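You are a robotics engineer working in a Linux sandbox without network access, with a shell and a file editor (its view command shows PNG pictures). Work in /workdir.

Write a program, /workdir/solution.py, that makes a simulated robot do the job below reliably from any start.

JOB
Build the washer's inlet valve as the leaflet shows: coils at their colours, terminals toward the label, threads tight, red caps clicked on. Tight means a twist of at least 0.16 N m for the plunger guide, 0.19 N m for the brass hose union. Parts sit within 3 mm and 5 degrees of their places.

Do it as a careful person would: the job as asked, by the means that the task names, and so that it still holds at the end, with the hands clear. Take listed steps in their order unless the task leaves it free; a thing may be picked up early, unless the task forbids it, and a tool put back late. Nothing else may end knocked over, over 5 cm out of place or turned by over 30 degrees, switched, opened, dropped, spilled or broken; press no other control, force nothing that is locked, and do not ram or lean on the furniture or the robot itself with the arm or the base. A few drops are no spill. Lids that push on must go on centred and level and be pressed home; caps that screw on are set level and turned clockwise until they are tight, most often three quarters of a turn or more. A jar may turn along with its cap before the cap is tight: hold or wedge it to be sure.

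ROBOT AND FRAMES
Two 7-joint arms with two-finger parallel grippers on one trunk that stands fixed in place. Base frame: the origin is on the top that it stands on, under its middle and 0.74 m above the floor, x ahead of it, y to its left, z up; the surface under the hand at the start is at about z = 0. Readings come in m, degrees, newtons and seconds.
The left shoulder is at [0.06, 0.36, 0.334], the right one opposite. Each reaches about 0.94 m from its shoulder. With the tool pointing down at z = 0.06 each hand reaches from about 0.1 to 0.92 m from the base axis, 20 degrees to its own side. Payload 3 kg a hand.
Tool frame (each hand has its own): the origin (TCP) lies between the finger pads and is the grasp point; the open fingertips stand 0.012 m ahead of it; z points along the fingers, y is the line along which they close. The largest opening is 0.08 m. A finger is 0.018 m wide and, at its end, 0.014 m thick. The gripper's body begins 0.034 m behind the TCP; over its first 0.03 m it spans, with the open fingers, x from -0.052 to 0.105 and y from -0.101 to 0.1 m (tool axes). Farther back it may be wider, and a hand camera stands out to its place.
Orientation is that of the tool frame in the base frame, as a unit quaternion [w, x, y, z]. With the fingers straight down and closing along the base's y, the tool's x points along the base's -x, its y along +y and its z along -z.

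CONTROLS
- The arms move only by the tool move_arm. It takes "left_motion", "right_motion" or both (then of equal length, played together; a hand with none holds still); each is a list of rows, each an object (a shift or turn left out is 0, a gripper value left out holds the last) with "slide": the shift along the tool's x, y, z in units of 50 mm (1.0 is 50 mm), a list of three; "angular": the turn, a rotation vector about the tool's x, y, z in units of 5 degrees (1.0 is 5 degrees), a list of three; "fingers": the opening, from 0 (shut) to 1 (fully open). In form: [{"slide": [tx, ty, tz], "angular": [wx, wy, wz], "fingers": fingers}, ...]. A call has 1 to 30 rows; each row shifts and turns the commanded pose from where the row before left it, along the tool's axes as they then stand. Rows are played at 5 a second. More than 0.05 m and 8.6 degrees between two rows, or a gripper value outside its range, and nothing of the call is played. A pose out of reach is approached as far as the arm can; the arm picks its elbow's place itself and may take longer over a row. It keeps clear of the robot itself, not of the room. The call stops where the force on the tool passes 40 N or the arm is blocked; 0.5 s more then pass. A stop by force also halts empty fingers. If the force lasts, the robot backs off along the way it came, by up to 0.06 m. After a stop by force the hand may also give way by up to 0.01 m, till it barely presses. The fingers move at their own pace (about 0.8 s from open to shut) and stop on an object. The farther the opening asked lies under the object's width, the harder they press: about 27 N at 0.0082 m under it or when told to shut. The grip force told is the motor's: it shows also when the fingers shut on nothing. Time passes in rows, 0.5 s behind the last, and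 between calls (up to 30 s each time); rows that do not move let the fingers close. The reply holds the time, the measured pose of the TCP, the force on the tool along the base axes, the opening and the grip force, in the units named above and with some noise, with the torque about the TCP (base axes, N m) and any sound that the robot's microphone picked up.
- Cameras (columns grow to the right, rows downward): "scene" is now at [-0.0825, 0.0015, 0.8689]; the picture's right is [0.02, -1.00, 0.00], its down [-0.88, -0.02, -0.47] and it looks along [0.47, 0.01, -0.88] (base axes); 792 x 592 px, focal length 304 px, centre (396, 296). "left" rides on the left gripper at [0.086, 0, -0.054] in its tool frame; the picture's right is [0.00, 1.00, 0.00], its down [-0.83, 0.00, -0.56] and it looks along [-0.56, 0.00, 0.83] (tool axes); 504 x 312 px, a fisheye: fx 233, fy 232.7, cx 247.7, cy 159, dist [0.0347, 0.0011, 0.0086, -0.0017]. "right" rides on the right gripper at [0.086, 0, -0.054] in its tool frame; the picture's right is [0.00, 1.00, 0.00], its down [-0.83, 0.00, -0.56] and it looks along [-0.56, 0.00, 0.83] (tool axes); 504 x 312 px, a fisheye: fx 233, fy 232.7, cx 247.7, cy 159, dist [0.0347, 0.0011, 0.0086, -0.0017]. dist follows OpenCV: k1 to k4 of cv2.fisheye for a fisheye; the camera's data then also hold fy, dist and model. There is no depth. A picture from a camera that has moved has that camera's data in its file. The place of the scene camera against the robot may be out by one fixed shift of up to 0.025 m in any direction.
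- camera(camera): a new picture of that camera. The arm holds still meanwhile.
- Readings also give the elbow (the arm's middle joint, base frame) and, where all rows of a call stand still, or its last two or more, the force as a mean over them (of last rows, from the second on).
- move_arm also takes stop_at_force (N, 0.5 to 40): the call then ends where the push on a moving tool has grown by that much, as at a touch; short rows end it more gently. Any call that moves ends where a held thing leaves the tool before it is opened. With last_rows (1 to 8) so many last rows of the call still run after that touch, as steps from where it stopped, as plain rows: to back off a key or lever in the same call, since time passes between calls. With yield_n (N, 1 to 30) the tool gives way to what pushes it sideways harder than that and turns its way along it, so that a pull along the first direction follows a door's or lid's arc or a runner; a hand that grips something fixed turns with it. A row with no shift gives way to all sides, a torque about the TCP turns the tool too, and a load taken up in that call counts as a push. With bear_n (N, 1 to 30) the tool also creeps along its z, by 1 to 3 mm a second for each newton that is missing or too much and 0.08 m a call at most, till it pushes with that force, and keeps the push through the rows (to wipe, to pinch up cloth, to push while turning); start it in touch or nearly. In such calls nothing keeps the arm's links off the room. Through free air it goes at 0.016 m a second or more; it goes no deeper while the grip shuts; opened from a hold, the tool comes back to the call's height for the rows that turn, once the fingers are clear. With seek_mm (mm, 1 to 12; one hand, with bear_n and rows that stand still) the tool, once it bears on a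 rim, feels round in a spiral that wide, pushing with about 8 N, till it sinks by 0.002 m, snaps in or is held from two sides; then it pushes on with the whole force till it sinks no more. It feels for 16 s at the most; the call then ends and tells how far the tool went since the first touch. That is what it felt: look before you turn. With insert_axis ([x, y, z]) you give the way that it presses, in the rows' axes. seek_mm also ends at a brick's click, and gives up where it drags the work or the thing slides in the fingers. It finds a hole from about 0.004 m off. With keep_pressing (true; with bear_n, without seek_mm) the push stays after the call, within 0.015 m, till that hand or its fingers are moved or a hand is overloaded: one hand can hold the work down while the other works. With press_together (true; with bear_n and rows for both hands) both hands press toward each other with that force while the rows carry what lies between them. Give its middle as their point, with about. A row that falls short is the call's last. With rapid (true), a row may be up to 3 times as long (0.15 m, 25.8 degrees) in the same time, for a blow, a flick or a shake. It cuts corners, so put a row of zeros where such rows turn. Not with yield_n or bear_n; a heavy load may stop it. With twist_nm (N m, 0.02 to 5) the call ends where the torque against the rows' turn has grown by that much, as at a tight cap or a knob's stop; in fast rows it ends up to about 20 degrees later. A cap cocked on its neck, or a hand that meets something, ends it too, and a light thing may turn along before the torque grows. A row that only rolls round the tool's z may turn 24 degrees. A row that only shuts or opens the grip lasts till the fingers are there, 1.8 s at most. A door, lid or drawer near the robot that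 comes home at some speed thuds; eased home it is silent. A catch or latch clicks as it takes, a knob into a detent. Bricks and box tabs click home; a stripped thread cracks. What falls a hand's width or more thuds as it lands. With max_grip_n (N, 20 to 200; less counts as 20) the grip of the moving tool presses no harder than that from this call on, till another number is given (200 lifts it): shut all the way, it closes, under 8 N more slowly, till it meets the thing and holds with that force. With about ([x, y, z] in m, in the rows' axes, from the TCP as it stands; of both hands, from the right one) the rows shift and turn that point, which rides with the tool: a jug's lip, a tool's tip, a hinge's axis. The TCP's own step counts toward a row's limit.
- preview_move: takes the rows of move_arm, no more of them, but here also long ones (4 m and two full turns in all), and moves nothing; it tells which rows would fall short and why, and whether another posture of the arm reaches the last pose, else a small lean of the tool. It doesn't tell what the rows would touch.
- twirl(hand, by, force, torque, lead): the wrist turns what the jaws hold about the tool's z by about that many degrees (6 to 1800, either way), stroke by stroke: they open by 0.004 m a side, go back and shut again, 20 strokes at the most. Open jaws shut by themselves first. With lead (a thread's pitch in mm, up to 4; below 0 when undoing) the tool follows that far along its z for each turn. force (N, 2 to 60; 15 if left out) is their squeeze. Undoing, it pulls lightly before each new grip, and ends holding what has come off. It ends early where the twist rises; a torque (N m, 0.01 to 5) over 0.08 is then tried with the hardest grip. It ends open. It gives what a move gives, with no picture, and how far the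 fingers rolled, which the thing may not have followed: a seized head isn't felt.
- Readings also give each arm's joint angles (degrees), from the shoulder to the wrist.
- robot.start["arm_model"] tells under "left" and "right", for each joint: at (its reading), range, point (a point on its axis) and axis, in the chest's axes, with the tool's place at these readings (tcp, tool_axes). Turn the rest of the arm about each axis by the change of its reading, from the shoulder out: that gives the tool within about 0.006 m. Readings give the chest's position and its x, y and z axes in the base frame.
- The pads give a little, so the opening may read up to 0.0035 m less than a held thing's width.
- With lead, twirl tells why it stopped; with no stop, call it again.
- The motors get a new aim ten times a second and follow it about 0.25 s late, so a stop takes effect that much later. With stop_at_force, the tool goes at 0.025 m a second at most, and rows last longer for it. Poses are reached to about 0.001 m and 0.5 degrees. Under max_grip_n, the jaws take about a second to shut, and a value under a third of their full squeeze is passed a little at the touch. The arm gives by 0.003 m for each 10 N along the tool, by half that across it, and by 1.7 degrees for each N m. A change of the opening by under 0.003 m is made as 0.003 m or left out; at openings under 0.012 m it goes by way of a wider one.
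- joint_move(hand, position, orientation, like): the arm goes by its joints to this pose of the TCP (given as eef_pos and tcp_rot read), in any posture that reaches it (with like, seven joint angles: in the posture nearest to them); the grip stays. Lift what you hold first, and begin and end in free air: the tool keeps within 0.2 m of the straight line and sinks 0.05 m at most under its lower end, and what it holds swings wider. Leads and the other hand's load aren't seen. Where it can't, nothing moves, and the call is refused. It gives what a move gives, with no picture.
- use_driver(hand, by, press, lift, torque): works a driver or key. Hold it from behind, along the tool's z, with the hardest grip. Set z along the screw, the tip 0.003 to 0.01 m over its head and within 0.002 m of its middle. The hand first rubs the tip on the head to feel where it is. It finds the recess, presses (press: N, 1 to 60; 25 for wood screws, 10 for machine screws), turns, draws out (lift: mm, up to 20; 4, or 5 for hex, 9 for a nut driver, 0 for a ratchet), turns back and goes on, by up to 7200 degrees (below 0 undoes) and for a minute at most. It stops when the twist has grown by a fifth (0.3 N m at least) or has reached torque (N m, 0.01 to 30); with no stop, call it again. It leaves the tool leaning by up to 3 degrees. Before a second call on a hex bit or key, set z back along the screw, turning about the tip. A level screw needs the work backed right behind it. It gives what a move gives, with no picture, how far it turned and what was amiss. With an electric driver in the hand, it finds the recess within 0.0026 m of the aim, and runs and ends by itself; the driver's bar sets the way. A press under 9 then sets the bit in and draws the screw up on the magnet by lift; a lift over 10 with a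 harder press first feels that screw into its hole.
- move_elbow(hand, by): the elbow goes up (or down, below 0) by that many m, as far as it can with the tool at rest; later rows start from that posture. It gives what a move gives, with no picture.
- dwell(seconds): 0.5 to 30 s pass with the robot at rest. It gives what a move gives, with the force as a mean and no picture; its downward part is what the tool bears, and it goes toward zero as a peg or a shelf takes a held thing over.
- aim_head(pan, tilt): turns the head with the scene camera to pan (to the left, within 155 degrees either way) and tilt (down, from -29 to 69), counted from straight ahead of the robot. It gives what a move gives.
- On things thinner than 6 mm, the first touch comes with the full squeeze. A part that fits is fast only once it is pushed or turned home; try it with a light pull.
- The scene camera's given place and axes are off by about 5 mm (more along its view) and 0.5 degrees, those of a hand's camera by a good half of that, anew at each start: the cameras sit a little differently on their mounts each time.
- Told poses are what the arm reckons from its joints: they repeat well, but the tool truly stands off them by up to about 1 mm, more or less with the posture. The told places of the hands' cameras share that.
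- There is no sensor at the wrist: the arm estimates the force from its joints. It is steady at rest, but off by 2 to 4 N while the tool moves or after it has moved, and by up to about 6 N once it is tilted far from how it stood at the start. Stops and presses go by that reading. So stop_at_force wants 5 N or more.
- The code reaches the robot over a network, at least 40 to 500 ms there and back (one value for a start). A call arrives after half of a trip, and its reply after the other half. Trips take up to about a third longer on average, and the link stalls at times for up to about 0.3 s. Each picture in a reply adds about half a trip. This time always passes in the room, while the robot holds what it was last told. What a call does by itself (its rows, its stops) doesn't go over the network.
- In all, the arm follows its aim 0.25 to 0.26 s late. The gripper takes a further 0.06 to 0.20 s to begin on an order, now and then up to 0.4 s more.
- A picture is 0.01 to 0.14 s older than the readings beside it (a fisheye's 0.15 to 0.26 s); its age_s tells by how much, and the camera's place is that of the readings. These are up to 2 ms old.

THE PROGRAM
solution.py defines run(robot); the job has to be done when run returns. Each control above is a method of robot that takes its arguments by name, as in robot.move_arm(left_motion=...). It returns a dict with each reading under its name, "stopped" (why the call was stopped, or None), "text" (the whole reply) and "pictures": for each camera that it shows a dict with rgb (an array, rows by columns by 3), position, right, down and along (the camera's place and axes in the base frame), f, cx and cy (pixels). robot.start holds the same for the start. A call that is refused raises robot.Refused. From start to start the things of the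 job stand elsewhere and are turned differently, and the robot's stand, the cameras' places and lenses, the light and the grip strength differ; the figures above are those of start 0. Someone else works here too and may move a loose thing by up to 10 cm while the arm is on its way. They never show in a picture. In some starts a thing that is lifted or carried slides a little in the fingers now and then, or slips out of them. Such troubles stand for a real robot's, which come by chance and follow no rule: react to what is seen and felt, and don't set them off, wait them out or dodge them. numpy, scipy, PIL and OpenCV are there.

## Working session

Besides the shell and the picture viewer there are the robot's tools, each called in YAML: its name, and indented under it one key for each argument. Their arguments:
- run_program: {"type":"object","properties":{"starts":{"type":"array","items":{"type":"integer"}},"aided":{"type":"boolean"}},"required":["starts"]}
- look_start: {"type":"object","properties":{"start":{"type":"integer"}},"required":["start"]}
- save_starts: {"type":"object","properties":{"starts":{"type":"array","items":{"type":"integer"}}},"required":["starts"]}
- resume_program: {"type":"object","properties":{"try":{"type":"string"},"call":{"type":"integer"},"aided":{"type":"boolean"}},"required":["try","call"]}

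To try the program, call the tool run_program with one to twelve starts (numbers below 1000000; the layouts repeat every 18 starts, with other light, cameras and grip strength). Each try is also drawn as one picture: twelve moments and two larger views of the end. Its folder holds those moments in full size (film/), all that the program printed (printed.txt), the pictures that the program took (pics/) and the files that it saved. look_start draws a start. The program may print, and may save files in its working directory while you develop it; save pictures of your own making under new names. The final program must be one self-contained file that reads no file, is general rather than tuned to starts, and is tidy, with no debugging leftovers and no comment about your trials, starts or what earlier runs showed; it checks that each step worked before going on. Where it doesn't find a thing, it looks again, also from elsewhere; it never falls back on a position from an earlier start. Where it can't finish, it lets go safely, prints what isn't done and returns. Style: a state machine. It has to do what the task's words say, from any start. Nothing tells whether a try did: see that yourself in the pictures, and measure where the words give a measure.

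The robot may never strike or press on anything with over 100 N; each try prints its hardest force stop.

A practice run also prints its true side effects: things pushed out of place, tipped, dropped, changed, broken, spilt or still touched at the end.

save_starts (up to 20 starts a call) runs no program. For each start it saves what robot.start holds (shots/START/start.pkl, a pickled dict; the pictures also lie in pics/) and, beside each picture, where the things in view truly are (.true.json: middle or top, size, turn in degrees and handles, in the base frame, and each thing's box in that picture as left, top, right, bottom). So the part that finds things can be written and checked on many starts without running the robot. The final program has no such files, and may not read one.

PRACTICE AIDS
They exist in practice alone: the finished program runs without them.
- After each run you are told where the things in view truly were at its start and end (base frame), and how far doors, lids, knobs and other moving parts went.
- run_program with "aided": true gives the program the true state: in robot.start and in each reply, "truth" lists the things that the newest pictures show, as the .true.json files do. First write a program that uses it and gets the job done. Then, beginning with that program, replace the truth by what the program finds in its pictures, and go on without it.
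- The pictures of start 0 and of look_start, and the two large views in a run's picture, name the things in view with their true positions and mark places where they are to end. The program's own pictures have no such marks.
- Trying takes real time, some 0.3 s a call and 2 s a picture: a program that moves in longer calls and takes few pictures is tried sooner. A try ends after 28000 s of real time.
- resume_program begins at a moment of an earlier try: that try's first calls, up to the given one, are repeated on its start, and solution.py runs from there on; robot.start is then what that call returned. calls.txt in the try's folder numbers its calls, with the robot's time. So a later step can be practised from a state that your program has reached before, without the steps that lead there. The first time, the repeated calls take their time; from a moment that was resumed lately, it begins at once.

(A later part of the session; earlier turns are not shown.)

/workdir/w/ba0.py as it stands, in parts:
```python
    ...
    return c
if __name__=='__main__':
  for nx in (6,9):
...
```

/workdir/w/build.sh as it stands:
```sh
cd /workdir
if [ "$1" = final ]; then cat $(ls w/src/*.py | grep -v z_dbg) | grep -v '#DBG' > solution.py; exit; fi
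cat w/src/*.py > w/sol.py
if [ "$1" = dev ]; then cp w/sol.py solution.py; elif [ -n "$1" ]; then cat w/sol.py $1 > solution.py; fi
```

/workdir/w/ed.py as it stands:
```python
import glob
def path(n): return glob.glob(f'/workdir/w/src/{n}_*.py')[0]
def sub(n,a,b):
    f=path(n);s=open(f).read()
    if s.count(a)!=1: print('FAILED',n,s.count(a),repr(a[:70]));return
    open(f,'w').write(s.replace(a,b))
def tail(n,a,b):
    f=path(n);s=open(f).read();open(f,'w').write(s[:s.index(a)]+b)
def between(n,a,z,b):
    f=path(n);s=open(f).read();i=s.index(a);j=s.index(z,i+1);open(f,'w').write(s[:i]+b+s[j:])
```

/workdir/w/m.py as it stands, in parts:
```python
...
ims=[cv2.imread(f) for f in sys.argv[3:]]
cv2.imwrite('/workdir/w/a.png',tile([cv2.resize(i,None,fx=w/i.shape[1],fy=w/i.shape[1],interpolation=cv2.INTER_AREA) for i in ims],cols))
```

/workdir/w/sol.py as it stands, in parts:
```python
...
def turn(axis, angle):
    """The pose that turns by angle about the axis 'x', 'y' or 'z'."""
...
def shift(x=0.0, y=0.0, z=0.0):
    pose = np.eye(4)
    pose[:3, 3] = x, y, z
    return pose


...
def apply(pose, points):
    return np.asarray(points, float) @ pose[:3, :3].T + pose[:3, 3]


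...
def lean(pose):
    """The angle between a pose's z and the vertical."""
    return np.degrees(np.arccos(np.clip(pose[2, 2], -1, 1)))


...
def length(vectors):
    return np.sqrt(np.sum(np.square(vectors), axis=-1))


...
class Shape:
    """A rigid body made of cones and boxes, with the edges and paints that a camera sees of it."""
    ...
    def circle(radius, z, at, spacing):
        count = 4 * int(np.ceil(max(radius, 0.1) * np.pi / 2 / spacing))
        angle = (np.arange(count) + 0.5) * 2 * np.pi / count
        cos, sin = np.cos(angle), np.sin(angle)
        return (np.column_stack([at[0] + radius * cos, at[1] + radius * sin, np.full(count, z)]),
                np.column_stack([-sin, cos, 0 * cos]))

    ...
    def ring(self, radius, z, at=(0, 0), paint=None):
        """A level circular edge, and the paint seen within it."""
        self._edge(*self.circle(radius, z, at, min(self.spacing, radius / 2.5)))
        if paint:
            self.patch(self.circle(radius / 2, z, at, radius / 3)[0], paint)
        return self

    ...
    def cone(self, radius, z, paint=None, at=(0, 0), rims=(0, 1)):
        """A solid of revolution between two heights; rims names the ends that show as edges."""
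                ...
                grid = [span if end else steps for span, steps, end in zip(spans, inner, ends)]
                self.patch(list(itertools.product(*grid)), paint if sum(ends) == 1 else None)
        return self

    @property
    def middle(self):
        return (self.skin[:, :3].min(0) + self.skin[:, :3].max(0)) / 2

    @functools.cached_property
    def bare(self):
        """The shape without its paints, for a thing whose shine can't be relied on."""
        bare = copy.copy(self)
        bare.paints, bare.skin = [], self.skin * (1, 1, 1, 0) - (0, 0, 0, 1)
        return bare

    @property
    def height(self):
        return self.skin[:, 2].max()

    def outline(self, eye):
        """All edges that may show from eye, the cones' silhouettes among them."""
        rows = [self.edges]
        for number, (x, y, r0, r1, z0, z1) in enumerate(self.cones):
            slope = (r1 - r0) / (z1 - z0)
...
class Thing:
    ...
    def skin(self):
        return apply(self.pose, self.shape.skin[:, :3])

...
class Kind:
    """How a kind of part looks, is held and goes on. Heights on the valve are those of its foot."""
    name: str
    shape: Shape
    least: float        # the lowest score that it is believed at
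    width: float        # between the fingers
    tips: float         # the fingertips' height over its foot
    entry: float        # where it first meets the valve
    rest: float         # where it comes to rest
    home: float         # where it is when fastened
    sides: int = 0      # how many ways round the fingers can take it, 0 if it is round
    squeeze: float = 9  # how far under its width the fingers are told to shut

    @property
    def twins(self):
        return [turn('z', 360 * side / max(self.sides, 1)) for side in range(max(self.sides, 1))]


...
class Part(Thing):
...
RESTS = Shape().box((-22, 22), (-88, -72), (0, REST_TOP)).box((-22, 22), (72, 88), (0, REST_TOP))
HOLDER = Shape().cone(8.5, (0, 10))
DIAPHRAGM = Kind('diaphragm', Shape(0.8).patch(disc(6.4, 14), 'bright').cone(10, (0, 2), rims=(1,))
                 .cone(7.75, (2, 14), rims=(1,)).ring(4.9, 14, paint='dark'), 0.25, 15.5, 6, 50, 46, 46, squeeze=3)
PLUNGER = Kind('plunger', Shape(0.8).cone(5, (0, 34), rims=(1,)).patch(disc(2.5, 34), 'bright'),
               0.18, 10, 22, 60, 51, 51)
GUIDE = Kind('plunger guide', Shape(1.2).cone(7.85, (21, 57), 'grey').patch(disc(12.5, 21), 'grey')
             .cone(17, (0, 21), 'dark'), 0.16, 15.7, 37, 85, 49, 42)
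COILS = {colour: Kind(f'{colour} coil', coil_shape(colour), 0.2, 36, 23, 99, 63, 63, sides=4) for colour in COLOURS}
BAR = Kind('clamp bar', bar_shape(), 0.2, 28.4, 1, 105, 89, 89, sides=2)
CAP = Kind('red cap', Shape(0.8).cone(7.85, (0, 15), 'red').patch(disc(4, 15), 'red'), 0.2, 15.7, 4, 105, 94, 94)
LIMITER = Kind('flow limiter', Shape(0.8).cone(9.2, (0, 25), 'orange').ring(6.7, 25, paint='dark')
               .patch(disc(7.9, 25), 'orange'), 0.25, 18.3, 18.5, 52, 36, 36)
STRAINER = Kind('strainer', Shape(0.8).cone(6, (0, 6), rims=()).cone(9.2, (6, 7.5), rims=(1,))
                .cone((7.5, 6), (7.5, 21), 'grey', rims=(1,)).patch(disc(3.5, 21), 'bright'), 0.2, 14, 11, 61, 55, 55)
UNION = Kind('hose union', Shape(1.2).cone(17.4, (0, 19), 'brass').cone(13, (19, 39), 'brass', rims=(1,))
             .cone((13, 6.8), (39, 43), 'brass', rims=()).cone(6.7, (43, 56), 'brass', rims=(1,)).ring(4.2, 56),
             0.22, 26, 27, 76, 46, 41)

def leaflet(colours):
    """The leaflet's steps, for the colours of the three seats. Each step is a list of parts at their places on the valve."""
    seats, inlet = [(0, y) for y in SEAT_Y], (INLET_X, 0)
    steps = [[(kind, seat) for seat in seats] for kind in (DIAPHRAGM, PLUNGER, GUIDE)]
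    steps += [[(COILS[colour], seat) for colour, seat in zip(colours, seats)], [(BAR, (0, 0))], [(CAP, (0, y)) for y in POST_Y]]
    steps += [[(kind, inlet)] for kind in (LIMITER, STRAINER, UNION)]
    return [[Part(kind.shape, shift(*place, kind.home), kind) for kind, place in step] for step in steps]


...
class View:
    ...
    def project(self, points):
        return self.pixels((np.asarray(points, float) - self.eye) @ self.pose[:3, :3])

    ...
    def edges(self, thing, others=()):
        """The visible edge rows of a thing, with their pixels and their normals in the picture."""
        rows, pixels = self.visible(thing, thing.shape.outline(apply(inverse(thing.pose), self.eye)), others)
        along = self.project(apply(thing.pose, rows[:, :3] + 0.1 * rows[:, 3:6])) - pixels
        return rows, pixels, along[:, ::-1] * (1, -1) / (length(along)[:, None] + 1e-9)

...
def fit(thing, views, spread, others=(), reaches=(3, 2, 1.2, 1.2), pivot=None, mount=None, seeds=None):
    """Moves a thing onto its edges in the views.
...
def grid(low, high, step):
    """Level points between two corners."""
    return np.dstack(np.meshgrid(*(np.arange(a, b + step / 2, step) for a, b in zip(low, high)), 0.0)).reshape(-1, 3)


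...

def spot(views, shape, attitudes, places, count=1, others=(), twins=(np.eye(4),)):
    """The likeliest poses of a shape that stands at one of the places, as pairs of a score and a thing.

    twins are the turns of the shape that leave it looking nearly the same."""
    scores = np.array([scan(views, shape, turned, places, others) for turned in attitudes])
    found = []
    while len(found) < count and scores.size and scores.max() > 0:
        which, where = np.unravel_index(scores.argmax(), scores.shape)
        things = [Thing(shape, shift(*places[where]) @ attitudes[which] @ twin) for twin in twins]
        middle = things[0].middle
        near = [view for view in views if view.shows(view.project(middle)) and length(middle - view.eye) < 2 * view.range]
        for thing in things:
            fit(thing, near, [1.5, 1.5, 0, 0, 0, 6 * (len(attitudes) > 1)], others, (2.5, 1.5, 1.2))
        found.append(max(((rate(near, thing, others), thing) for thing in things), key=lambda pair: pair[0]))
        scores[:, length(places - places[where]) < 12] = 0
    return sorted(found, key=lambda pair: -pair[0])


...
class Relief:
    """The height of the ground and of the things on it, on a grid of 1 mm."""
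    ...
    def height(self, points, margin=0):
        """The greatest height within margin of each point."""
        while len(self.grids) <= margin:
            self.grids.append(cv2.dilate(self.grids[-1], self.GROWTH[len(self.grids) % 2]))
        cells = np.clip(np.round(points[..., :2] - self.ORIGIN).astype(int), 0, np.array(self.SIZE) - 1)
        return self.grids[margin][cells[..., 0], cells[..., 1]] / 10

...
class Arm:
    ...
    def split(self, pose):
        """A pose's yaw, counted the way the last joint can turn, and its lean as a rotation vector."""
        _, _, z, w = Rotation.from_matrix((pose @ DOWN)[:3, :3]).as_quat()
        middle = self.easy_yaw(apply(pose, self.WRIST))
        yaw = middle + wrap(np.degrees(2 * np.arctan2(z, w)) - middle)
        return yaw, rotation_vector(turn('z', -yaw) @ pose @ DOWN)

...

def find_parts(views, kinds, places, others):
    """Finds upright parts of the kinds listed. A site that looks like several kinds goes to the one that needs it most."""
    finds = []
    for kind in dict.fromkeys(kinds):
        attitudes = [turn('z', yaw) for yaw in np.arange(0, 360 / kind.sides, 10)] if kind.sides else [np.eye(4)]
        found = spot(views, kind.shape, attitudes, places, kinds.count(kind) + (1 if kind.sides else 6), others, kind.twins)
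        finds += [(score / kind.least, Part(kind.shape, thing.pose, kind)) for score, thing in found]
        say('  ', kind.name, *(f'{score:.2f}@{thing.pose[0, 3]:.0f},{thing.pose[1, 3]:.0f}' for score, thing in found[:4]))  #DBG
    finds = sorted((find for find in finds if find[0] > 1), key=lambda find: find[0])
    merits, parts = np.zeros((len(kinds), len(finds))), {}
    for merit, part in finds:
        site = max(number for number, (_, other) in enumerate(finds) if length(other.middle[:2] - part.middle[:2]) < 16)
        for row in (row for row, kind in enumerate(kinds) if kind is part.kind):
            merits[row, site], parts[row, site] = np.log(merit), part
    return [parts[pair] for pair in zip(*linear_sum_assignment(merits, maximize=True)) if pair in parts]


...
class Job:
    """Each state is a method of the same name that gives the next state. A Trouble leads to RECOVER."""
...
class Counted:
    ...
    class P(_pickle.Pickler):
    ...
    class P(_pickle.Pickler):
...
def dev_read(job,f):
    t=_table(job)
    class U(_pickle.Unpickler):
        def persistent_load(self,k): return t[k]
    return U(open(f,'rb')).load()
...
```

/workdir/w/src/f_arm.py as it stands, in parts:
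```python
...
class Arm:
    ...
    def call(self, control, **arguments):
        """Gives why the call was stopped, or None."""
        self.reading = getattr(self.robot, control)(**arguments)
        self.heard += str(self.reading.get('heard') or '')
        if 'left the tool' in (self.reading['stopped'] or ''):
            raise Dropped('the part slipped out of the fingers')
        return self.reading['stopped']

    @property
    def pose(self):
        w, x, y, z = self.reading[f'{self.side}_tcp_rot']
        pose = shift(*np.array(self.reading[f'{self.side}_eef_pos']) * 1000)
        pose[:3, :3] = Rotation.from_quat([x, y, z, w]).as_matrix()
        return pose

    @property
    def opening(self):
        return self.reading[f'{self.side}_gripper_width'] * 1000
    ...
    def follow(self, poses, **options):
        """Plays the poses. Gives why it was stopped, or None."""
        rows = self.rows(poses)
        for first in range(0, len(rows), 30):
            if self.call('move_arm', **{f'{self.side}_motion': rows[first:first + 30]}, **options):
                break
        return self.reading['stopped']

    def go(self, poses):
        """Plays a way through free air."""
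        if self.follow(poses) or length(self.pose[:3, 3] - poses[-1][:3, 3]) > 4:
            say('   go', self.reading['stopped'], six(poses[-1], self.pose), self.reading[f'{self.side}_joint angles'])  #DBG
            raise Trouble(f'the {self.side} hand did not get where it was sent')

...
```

```bash
cd /workdir; grep -h -E 'DROP|!!|skip|  go ' runs/040_start*/log.txt | sed 's/array//g' | cut -c1-170
```

```text
DROP 1 red cap [ 455.  -206.    67.7] []
!! red cap the fingers met something on their way down
DROP 2 yellow coil [ 404.  -168.1  135.3] [(([ 399., -145.,   18.]), 127.0, 90)]
DROP 3 plunger guide [ 391.8 -195.8  117.1] [(([ 396., -217.,   33.]), 91.0, 0)]
DROP 4 strainer [302.3   0.5  95. ] [(([303.,   0.,  47.]), -157.0, 180)]
DROP 5 hose union [301.5  -0.3 125.3] []
DROP 6 blue coil [360.7 -56.5 151.7] [(([ 296., -123.,   25.]), -135.0, 180)]
DROP 7 flow limiter [304.    0.5  93.9] [(([329., 161.,   9.]), -161.0, 90)]
DROP 8 plunger guide [365.4 -57.6 144.9] [(([297., -33.,  27.]), 72.0, 105)]
DROP 9 plunger [365.2   0.3 105. ] [(([317.,  56.,  17.]), 49.0, 90)]
DROP 10 diaphragm [287.5 258.1  62. ] [(([279., 279.,  11.]), 108.0, 0)]
   go None [-2.3  1.5  3.2  0.1  0.3 -0.2] [-61.4, -31.1, 16.6, 148.8, 9.5, 61.8, -11.8]
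!! green coil the right hand did not get where it was sent
DROP 11 plunger [320.9  77.5  88.4] [(([290.,  27.,  17.]), 47.0, 90)]
DROP 12 plunger guide [ 264.9 -221.3   88.6] [(([ 264., -222.,   33.]), 91.0, 0)]
skip diaphragm
DROP 13 plunger [227.3 196.7  70.2] [(([227., 198.,  21.]), 103.0, 0)]
skip diaphragm
DROP 14 clamp bar [461.2 -17.7  72.5] [(([441., -20.,   9.]), -90.0, 31)]
DROP 1 hose union [ 374.5 -321.9  132.2] [(([ 378., -312.,   32.]), 92.0, 0)]
skip strainer
DROP 2 flow limiter [ 361.9 -357.1  148. ] [(([ 345., -333.,   13.]), -87.0, 90)]
DROP 3 red cap [ 353.3 -578.3  133.5] [(([ 349., -598.,   44.]), 73.0, 0)]
skip plunger
DROP 4 red cap [ 365.5 -409.4  134.4] [(([ 172., -517.,    8.]), 166.0, 88)]
DROP 5 diaphragm [ 331.  -277.1   91.6] [(([ 322., -266.,   11.]), 95.0, 0)]
DROP 6 yellow coil [ 365.5 -499.8  141.1] [(([ 218., -634.,   13.]), -112.0, 0)]
DROP 7 plunger [ 366.8 -499.3  106.9] [(([ 217., -460.,    5.]), -151.0, 90)]
DROP 8 plunger guide [ 275.3 -714.7   87.4] [(([ 275., -715.,   33.]), 73.0, 0)]
DROP 9 diaphragm [ 279.3 -284.5   61.3] [(([ 274., -278.,   11.]), 88.0, 0)]
DROP 10 plunger [ 323.3 -475.7  115.5] [(([ 324., -455.,   17.]), 17.0, 90)]
DROP 11 blue coil [ 211.7 -765.1  109.3] [(([ 205., -763.,   17.]), -100.0, 0)]
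DROP 12 plunger guide [ 224.4 -676.8   91.6] [(([ 163., -700.,   19.]), 103.0, 105)]
DROP 13 diaphragm [ 210.9 -246.1   51.5] [(([ 209., -247.,   11.]), 97.0, 0)]
skip plunger guide
DROP 14 green coil [ 191.9 -698.5   97.1] [(([ 230., -711.,   29.]), -138.0, 90)]
DROP 15 clamp bar [ 446.  -502.4   93.7] [(([ 436., -502.,    3.]), -90.0, 0)]
DROP 1 red cap [ 483.6 -281.7   59.1] []
DROP 2 red cap [ 461.6 -225.4   70.9] [(([ 460., -225.,   12.]), 103.0, 0)]
DROP 3 yellow coil [ 439.2 -296.2   80.9] [(([ 430., -297.,   17.]), -83.0, 0)]
DROP 4 plunger guide [ 381.4 -179.2  165.6] [(([ 408., -246.,   19.]), -31.0, 105)]
DROP 5 blue coil [ 365.7 -224.9  141.1] [(([ 368., -231.,   21.]), -92.0, 13)]
DROP 6 hose union [319.6  29.5 120. ] []
DROP 7 strainer [305.9 -38.   95.1] [(([251., -15.,   9.]), 104.0, 100)]
DROP 8 plunger guide [364.1 -60.  145.5] [(([ 199., -145.,   29.]), 12.0, 0)]
DROP 9 flow limiter [303.9 -49.6  94.9] [(([301., -54.,  59.]), 23.0, 59)]
DROP 10 green coil [ 347.9 -160.   154. ] [(([ 274., -250.,   21.]), -81.0, 14)]
DROP 11 plunger [ 366.8 -106.9  105.7] [(([ 293., -123.,   17.]), 87.0, 90)]
   go None [ 4.8 -0.2  2.8 -0.1  0.2  0.2] [36.1, 47.2, 41.4, 99.0, -39.5, 49.6, 80.1]
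!! plunger guide the left hand did not get where it was sent
DROP 12 diaphragm [368.1   7.5  82.4] [(([365.,  10.,  55.]), 100.0, 18)]
DROP 13 plunger [231.4 172.7  67.4] [(([231., 172.,  21.]), 89.0, 0)]
DROP 14 diaphragm [267.1 133.4  85.3] [(([258., 145.,  11.]), 77.0, 0)]
DROP 15 plunger [218.3 142.2  78.4] [(([203., 155.,  21.]), 86.0, 0)]
skip diaphragm
skip clamp bar
DROP 1 red cap [ 420.8 -212.6   63.2] [(([ 421., -220.,   12.]), 95.0, 0)]
DROP 2 red cap [ 364.8 -101.1  133.6] [(([ 366., -217.,   12.]), 103.0, 0)]
DROP 3 hose union [387.2 237.7  83.3] []
DROP 4 strainer [385.3 172.  117. ] [(([390., 186.,  15.]), 96.0, 0)]
DROP 5 yellow coil [364.7   1.  145.4] [(([309.,  68.,  30.]), -62.0, 90)]
DROP 6 flow limiter [343.5 254.3  71.1] [(([343., 254.,  17.]), 95.0, 0)]
DROP 7 plunger [365.6 -57.6 106.2] [(([291., -28.,  17.]), 90.0, 90)]
DROP 8 plunger guide [365.2 -57.  166. ] [(([234., -79.,  15.]), 97.0, 105)]
DROP 9 blue coil [349.3 -29.7 145.9] [(([211., -43.,  25.]), -26.0, 90)]
DROP 10 diaphragm [358.1  78.9 136.5] [(([357.,  82.,  43.]), 97.0, 0)]
DROP 11 plunger guide [364.6  58.9 146.1] [(([437.,  34.,  29.]), 136.0, 0), (([ 218., -159.,   15.]), -105.0, 105)]
DROP 12 plunger [315.9 101.3  94.6] [(([292., 108.,  17.]), 43.0, 90)]
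DROP 13 diaphragm [333.8 107.  129.1] [(([326., 119.,  19.]), 105.0, 0)]
skip green coil
DROP 14 plunger [334.7  -6.4 102.2] [(([308., -39.,  17.]), 86.0, 90), (([289., -51.,  17.]), -93.0, 90)]
   go None [ 0.2 -1.9 -3.9  0.1 -0.2  0. ] [31.6, 38.2, 44.5, 115.0, -39.4, 42.7, 40.4]
!! plunger guide the left hand did not get where it was sent
DROP 15 diaphragm [367.3  57.  132. ] [(([326.,  43.,  21.]), 73.0, 103)]
skip clamp bar
```

```bash
cd /workdir/w; cat dev.py | head -60; cat > drops.py <<'E'
import os,sys,glob,re;os.environ['DEV']='1';os.chdir('/workdir')
exec(open('/workdir/w/sol.py').read())
class R: start={};Refused=Exception
job=Job(Counted(R))
def load():
    out=[]
    for d in sorted(glob.glob('runs/040_start*')):
        lines=[l for l in open(d+'/log.txt') if l.startswith('DROP')]
        for l in lines:
            n=int(l.split()[1]);x=dev_read(job,f'{d}/drop_{n:02d}.pkl');x['id']=f'{d[14:]}.{n}'
            m=re.findall(r'array\(\[([^\]]*)\]\), ([-\d.]+), (\d+)',l)
            x['new']=[(np.array(eval(a)),float(b),int(c)) for a,b,c in m]
            if x['kind'] is UNION: x['new']=[(np.array(o['centre'])*1000,o['yaw'],o['tilt']) for o in x['truth'] if 'union' in o['name']]
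            out.append(x)
    return out
def crop(v,c,r=45,s=2,things=()):
    p=v.project(c);im=cv2.getRectSubPix(v.rgb[...,::-1].astype(np.float32),(2*r+1,2*r+1),(float(p[0]),float(p[1])))
    im=cv2.resize(np.clip(im*230/np.percentile(v.rgb,98),0,255).astype(np.uint8),None,fx=s,fy=s,interpolation=cv2.INTER_CUBIC)
    for t in things:
        for q in (v.edges(t,v.covers)[1]-p+r+0.5)*s-0.5: cv2.circle(im,(int(round(q[0])),int(round(q[1]))),0,(0,255,255),-1)
    return im[::-1,::-1].copy()
def tile(ims,cols,f='/workdir/w/a.png'):
    while len(ims)%cols: ims.append(ims[0]*0)
    cv2.imwrite(f,np.vstack([np.hstack(ims[i:i+cols]) for i in range(0,len(ims),cols)]))
if __name__=='__main__':
    ims=[]
    for x in sorted(load(),key=lambda x:x['kind'].name):
        if x['kind'] is UNION: print(x['id'],x['at'],x['new'])
        if x['new'] and x['new'][0][2]>30:
            for v in x['views'][:2]:
                im=crop(v,x['new'][0][0],36);cv2.putText(im,f"{x['id']} {x['new'][0][2]}",(2,11),0,0.4,(0,0,255),1);ims.append(im)
    tile(ims,10)
E
python3 drops.py
```

```text
import sys,json,glob,time,pickle,os
sys.path.insert(0,'/workdir/w')
os.system('bash /workdir/w/build.sh')
os.environ['DEV']='1'
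from sol import *
import sol
np.set_printoptions(suppress=True,precision=2,linewidth=170)
def pic(f):
    f=f.rsplit('.',1)[0] if f.endswith(('.png','.json')) else f
    d=json.load(open(f+'.json'));d['rgb']=cv2.imread(f+'.png')[...,::-1].copy();return d
def draw(view,things,others=(),s=2,crop=None,gain=None,flip=True,col=(0,255,255)):
    im=view.rgb[...,::-1].astype(np.float32)
    if crop is not None:
        c=view.project(crop[0]).astype(int);r=crop[1]
        im=cv2.getRectSubPix(im,(2*r+1,2*r+1),(float(c[0]),float(c[1])));o=c-r
    else: o=np.zeros(2)
    g=gain or 230/np.percentile(im,98)
    im=cv2.resize(np.clip(im*g,0,255).astype(np.uint8),None,fx=s,fy=s,interpolation=cv2.INTER_CUBIC)
    for t in things:
        _,px,_=view.edges(t,others)
        for p in ((px-o+0.5)*s-0.5): cv2.circle(im,(int(round(p[0])),int(round(p[1]))),0 if s<5 else 1,col,-1)
    return im[::-1,::-1].copy() if flip and view.dist is not None else im
def tile(ims,cols):
    h=max(i.shape[0] for i in ims);w=max(i.shape[1] for i in ims)
    t=[np.pad(i,((0,h-i.shape[0]+2),(0,w-i.shape[1]+2),(0,0))) for i in ims]
    while len(t)%cols: t.append(t[0]*0)
    return np.vstack([np.hstack(t[i:i+cols]) for i in range(0,len(t),cols)])
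def label(im,t): cv2.putText(im,str(t),(3,13),0,0.45,(0,0,255),1);return im
def views_of(run,side='right',mount=None):
    out=[]
    for f in sorted(glob.glob(f'{run}/pics/*{side}.png'))[1:]:
        v=View(pic(f),mount);v.tool=v.told@inverse(CAM);v.name=f
        v.covers=[Thing(fingers_shape(80),v.tool)]
        out.append(v)
    return out
CAM=shift(86,0,-54);CAM[:3,:3]=Rotation.from_matrix(np.array([[0,-0.829,-0.559],[1,0,0],[0,-0.559,0.829]])).as_matrix()
def residuals(obs,reach=2.5,centred=False):
    """obs: list of (view, thing, others). Per-curve corrections."""
    data={}
    for view,th,others in obs:
        rows,found,normals,w=view.trace(th,[*others,*view.covers],reach)
        if not len(rows): continue
        def e(p): return np.sum((view.project(apply(th.pose,p))-found)*normals,1)
        p=rows[:,:3];e0=e(p)
        rad=np.column_stack([rows[:,4],-rows[:,3],0*rows[:,3]])
        for i in np.flatnonzero(rows[:,6]<0):
            c=th.shape.cones[int(-1-rows[i,6])];d=p[i,:2]-c[:2];rad[i,:2]=d/length(d)
        J=np.column_stack([(e(p+0.01*d)-e0)/0.01 for d in (np.array([1,0,0]),np.array([0,1,0]),np.array([0,0,1]),rad)])
        for k in np.unique(rows[:,6]):
            m=rows[:,6]==k;data.setdefault(int(k),[]).append(np.column_stack([J[m],e0[m],w[m]]))
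    sh=obs[0][1].shape
    for k in sorted(data):
        D=np.vstack(data[k]);J,e0,w=D[:,:4].copy(),D[:,4],D[:,5]
        if k>=0:
            pts=sh.edges[sh.edges[:,6]==k];c=pts[:,:3].mean(0);line=np.ptp(pts[:,3:6],axis=0).max()<1e-6
            name=f'line {c} dir {pts[0,3:6].round().astype(int)}' if line else f'ring {c} r {length(pts[0,:3]-c):.2f}'
            if line: J[:,3]=0
        else: name=f'side {np.array(sh.cones[-1-k])}';J[:,2]=0
        if centred and not name.startswith('line'): J[:,:2]=0
        x=np.zeros(4)
12.5 [301.5  -0.3 125.3] []
16.1 [ 374.5 -321.9  132.2] [(array([ 378., -312.,   32.]), 92.0, 0)]
2.6 [319.6  29.5 120. ] []
5.3 [387.2 237.7  83.3] []
```

View /workdir/w/a.png

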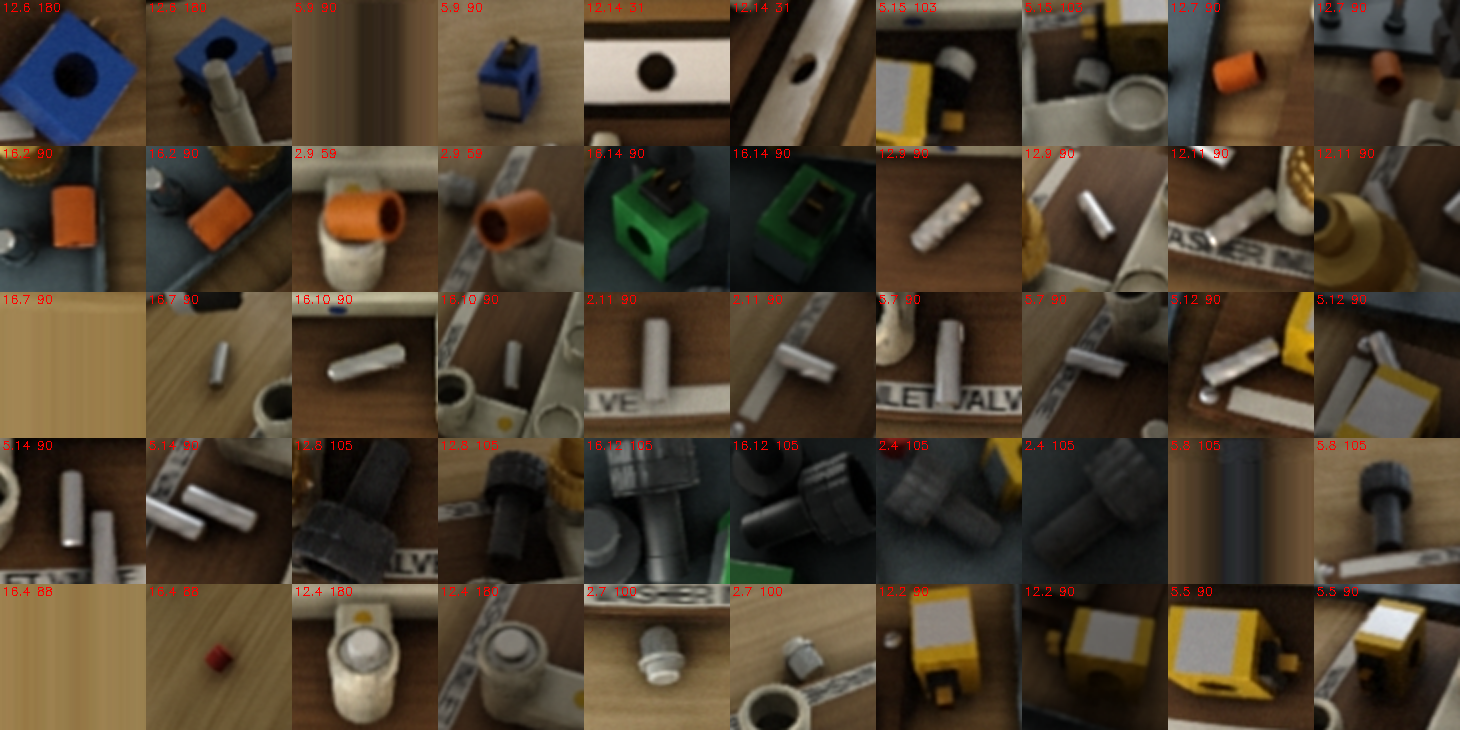

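```bash
cd /workdir/w; python3 - <<'E'
from ed import *
sub('f','''        if self.follow(poses) or length(self.pose[:3, 3] - poses[-1][:3, 3]) > 4:
''','''        for way in (poses, poses[-1:] * 3):
            if self.follow(way) or not 2 < length(self.pose[:3, 3] - poses[-1][:3, 3]) < 20:
                break
        if self.reading['stopped'] or length(self.pose[:3, 3] - poses[-1][:3, 3]) > 4:
''')
between('b','    @functools.cached_property\n    def bare','    @property\n    def height','''    @functools.cached_property
    def bare(self):
        """The shape without its paints, for a thing whose shine can't be relied on."""
        bare = copy.copy(self)
        bare.paints, bare.skin = [], self.skin * (1, 1, 1, 0) - (0, 0, 0, 1)
        return bare

''')
sub('c','''    squeeze: float = 9  # how far under its width the fingers are told to shut
''','''    squeeze: float = 9  # how far under its width the fingers are told to shut
''')
sub('c','''def leaflet(colours):''','''# How each kind looks from all sides, and the ways it comes to lie when it falls.
FALLEN = {
    DIAPHRAGM: (Shape(1.2).cone(7.75, (2, 14), 'grey').cone(10, (0, 2)).ring(4.9, 14), (0, 102, 180)),
    PLUNGER: (Shape(1.2).cone(5, (0, 34), 'grey'), (0, 90)),
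    GUIDE: (Shape(1.8).cone(7.85, (21, 57), 'grey').cone(17, (0, 21), 'grey'), (0, 90, 105, 180)),
    CAP: (Shape(1.2).cone(7.85, (0, 15), 'red'), (0, 90, 180)),
    LIMITER: (Shape(1.2).cone(9.2, (0, 25), 'orange').ring(6.7, 25), (0, 90, 180)),
    STRAINER: (Shape(1.2).cone((7.5, 6), (7.5, 21), 'grey').cone(9.2, (6, 7.5)).cone(6, (0, 6)), (0, 101, 180)),
    UNION: (UNION.shape, (0, 90, 103)),
    BAR: (BAR.shape, (0, 15, 30)),
    **{coil: (coil.shape, (0, 90)) for coil in COILS.values()}}


def leaflet(colours):''')
tail('g','def find_parts(',open(path('g')).read()[open(path('g')).read().index('def find_parts('):]+'''

def lies(kind):
    """The poses in which a part may lie on level ground, with its middle over the origin."""
    shape, tilts = FALLEN[kind]
    turns = [turn('y', tilt) for tilt in tilts] + [turn('x', 90)] * (kind.sides == 4)
    poses = []
    for turned in turns:
        step = 5 if kind is BAR else 12 if kind.sides or 10 < lean(turned) < 170 else 360
        turned = shift(*-apply(turned, shape.middle)[:2], -apply(turned, shape.skin[:, :3])[:, 2].min()) @ turned
        poses += [turn('z', yaw) @ turned for yaw in range(0, 180 if kind is PLUNGER else 360, step)]
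    return poses


def find_fallen(views, kind, places, others, count):
    """The likeliest poses of a part that may lie in any way at one of the places, as pairs of a score and a part."""
    found = spot(views, FALLEN[kind][0], lies(kind), places, count, others, spread=(2, 2, 2, 5, 5, 8))
    return [(score, Part(kind.shape, thing.pose, kind)) for score, thing in found]
''')
sub('d','''def spot(views, shape, attitudes, places, count=1, others=(), twins=(np.eye(4),)):''','''def spot(views, shape, attitudes, places, count=1, others=(), twins=(np.eye(4),), spread=None):''')
sub('d','''            fit(thing, near, [1.5, 1.5, 0, 0, 0, 6 * (len(attitudes) > 1)], others, (2.5, 1.5, 1.2))''','''            fit(thing, near, spread or (1.5, 1.5, 0, 0, 0, 6 * (len(attitudes) > 1)), others, (2.5, 1.5, 1.2), shift(*middle))''')
E
bash build.sh; cat > e_fall.py <<'E'
import sys;sys.argv=sys.argv[:];exec(open('/workdir/w/drops.py').read().split("if __name__")[0])
import time
from multiprocessing import Pool
D=[x for x in sorted(load(),key=lambda x:x['kind'].name) if x['new'] and (len(sys.argv)<2 or any(a in x['kind'].name for a in sys.argv[1:]))]
def one(i):
    x=D[i];kind=x['kind'];t=time.time();c,yaw,tilt=x['new'][0]
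    junk=[s for s in x['stands'] if s.shape is not HOLDER and s.shape is not RESTS and length(s.pose[:2,3]-c[:2])>12]
    others=[x['valve'],*x['loose']]
    places=x['at']*(1,1,0)+grid((-150,-150),(150,150),2);places=places[length(places[:,:2]-x['at'][:2])<150]
    places[:,2]=Relief(0,[x['valve'],*x['trays'],*[s for s in x['stands'] if s.shape is RESTS]]).height(places)
    places=places[(Relief(0,x['loose']+junk).height(places,3)==0)&(places[:,2]<60)]
    f=find_fallen(x['views'],kind,places,others,8)
    d=[length(p.middle-c) for s,p in f];ok=[k for k,e in enumerate(d) if e<7]
    k=ok[0] if ok else None
    txt=f"{x['id']:6}{kind.name:14} tilt {tilt:3} dist {length(c[:2]-x['at'][:2]):3.0f} "+(f"rank {k} score {f[k][0]:.2f} err {d[k]:.1f} lean {lean(f[k][1].pose):.0f}" if ok else 'MISSED')+' | false '+' '.join(f'{s:.2f}' for (s,p),e in list(zip(f,d))[:3] if e>20)+f' | {time.time()-t:.0f}s'
    return txt
with Pool(2) as P:
    for t in P.imap(one,range(len(D))): print(t,flush=True)
E
OMP_NUM_THREADS=1 timeout 570 python3 e_fall.py
```

```text
12.6  blue coil      tilt 180 dist  93 rank 0 score 0.49 err 1.6 lean 1 | false  | 28s
16.11 blue coil      tilt   0 dist   7 rank 0 score 0.57 err 1.1 lean 1 | false  | 28s
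2.5   blue coil      tilt  13 dist   7 rank 0 score 0.66 err 2.9 lean 9 | false  | 29s
5.9   blue coil      tilt  90 dist 139 rank 0 score 0.45 err 1.8 lean 89 | false  | 11s
12.14 clamp bar      tilt  31 dist  20 rank 0 score 0.55 err 0.9 lean 30 | false  | 266s
16.15 clamp bar      tilt   0 dist  10 rank 0 score 0.93 err 1.4 lean 1 | false 0.50 | 288s
12.10 diaphragm      tilt   0 dist  23 rank 0 score 0.78 err 1.2 lean 1 | false 0.36 0.35 | 34s
16.5  diaphragm      tilt   0 dist  14 rank 0 score 0.90 err 2.6 lean 3 | false 0.67 0.57 | 55s
16.9  diaphragm      tilt   0 dist   8 rank 0 score 0.91 err 2.2 lean 2 | false 0.64 0.64 | 47s
16.13 diaphragm      tilt   0 dist   2 rank 0 score 0.91 err 3.0 lean 4 | false 0.48 0.30 | 30s
2.12  diaphragm      tilt  18 dist   4 rank 0 score 0.59 err 0.7 lean 10 | false 0.40 0.34 | 31s
2.14  diaphragm      tilt   0 dist  15 rank 0 score 0.82 err 1.6 lean 2 | false 0.36 0.23 | 30s
5.10  diaphragm      tilt   0 dist   3 rank 0 score 0.59 err 1.5 lean 2 | false 0.37 0.37 | 38s
5.13  diaphragm      tilt   0 dist  14 rank 1 score 0.37 err 0.7 lean 1 | false 0.37 0.32 | 34s
5.15  diaphragm      tilt 103 dist  44 rank 4 score 0.18 err 4.9 lean 172 | false 0.38 0.34 0.27 | 28s
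12.7  flow limiter   tilt  90 dist 162 MISSED | false 0.23 0.20 0.12 | 30s
16.2  flow limiter   tilt  90 dist  29 rank 0 score 0.69 err 2.2 lean 90 | false 0.15 | 35s
2.9   flow limiter   tilt  59 dist   5 rank 3 score 0.10 err 6.4 lean 86 | false 0.19 0.15 0.11 | 30s
5.6   flow limiter   tilt   0 dist   1 rank 0 score 0.48 err 0.9 lean 180 | false 0.12 0.09 | 11s
16.14 green coil     tilt  90 dist  40 rank 0 score 0.45 err 1.3 lean 90 | false  | 19s
```

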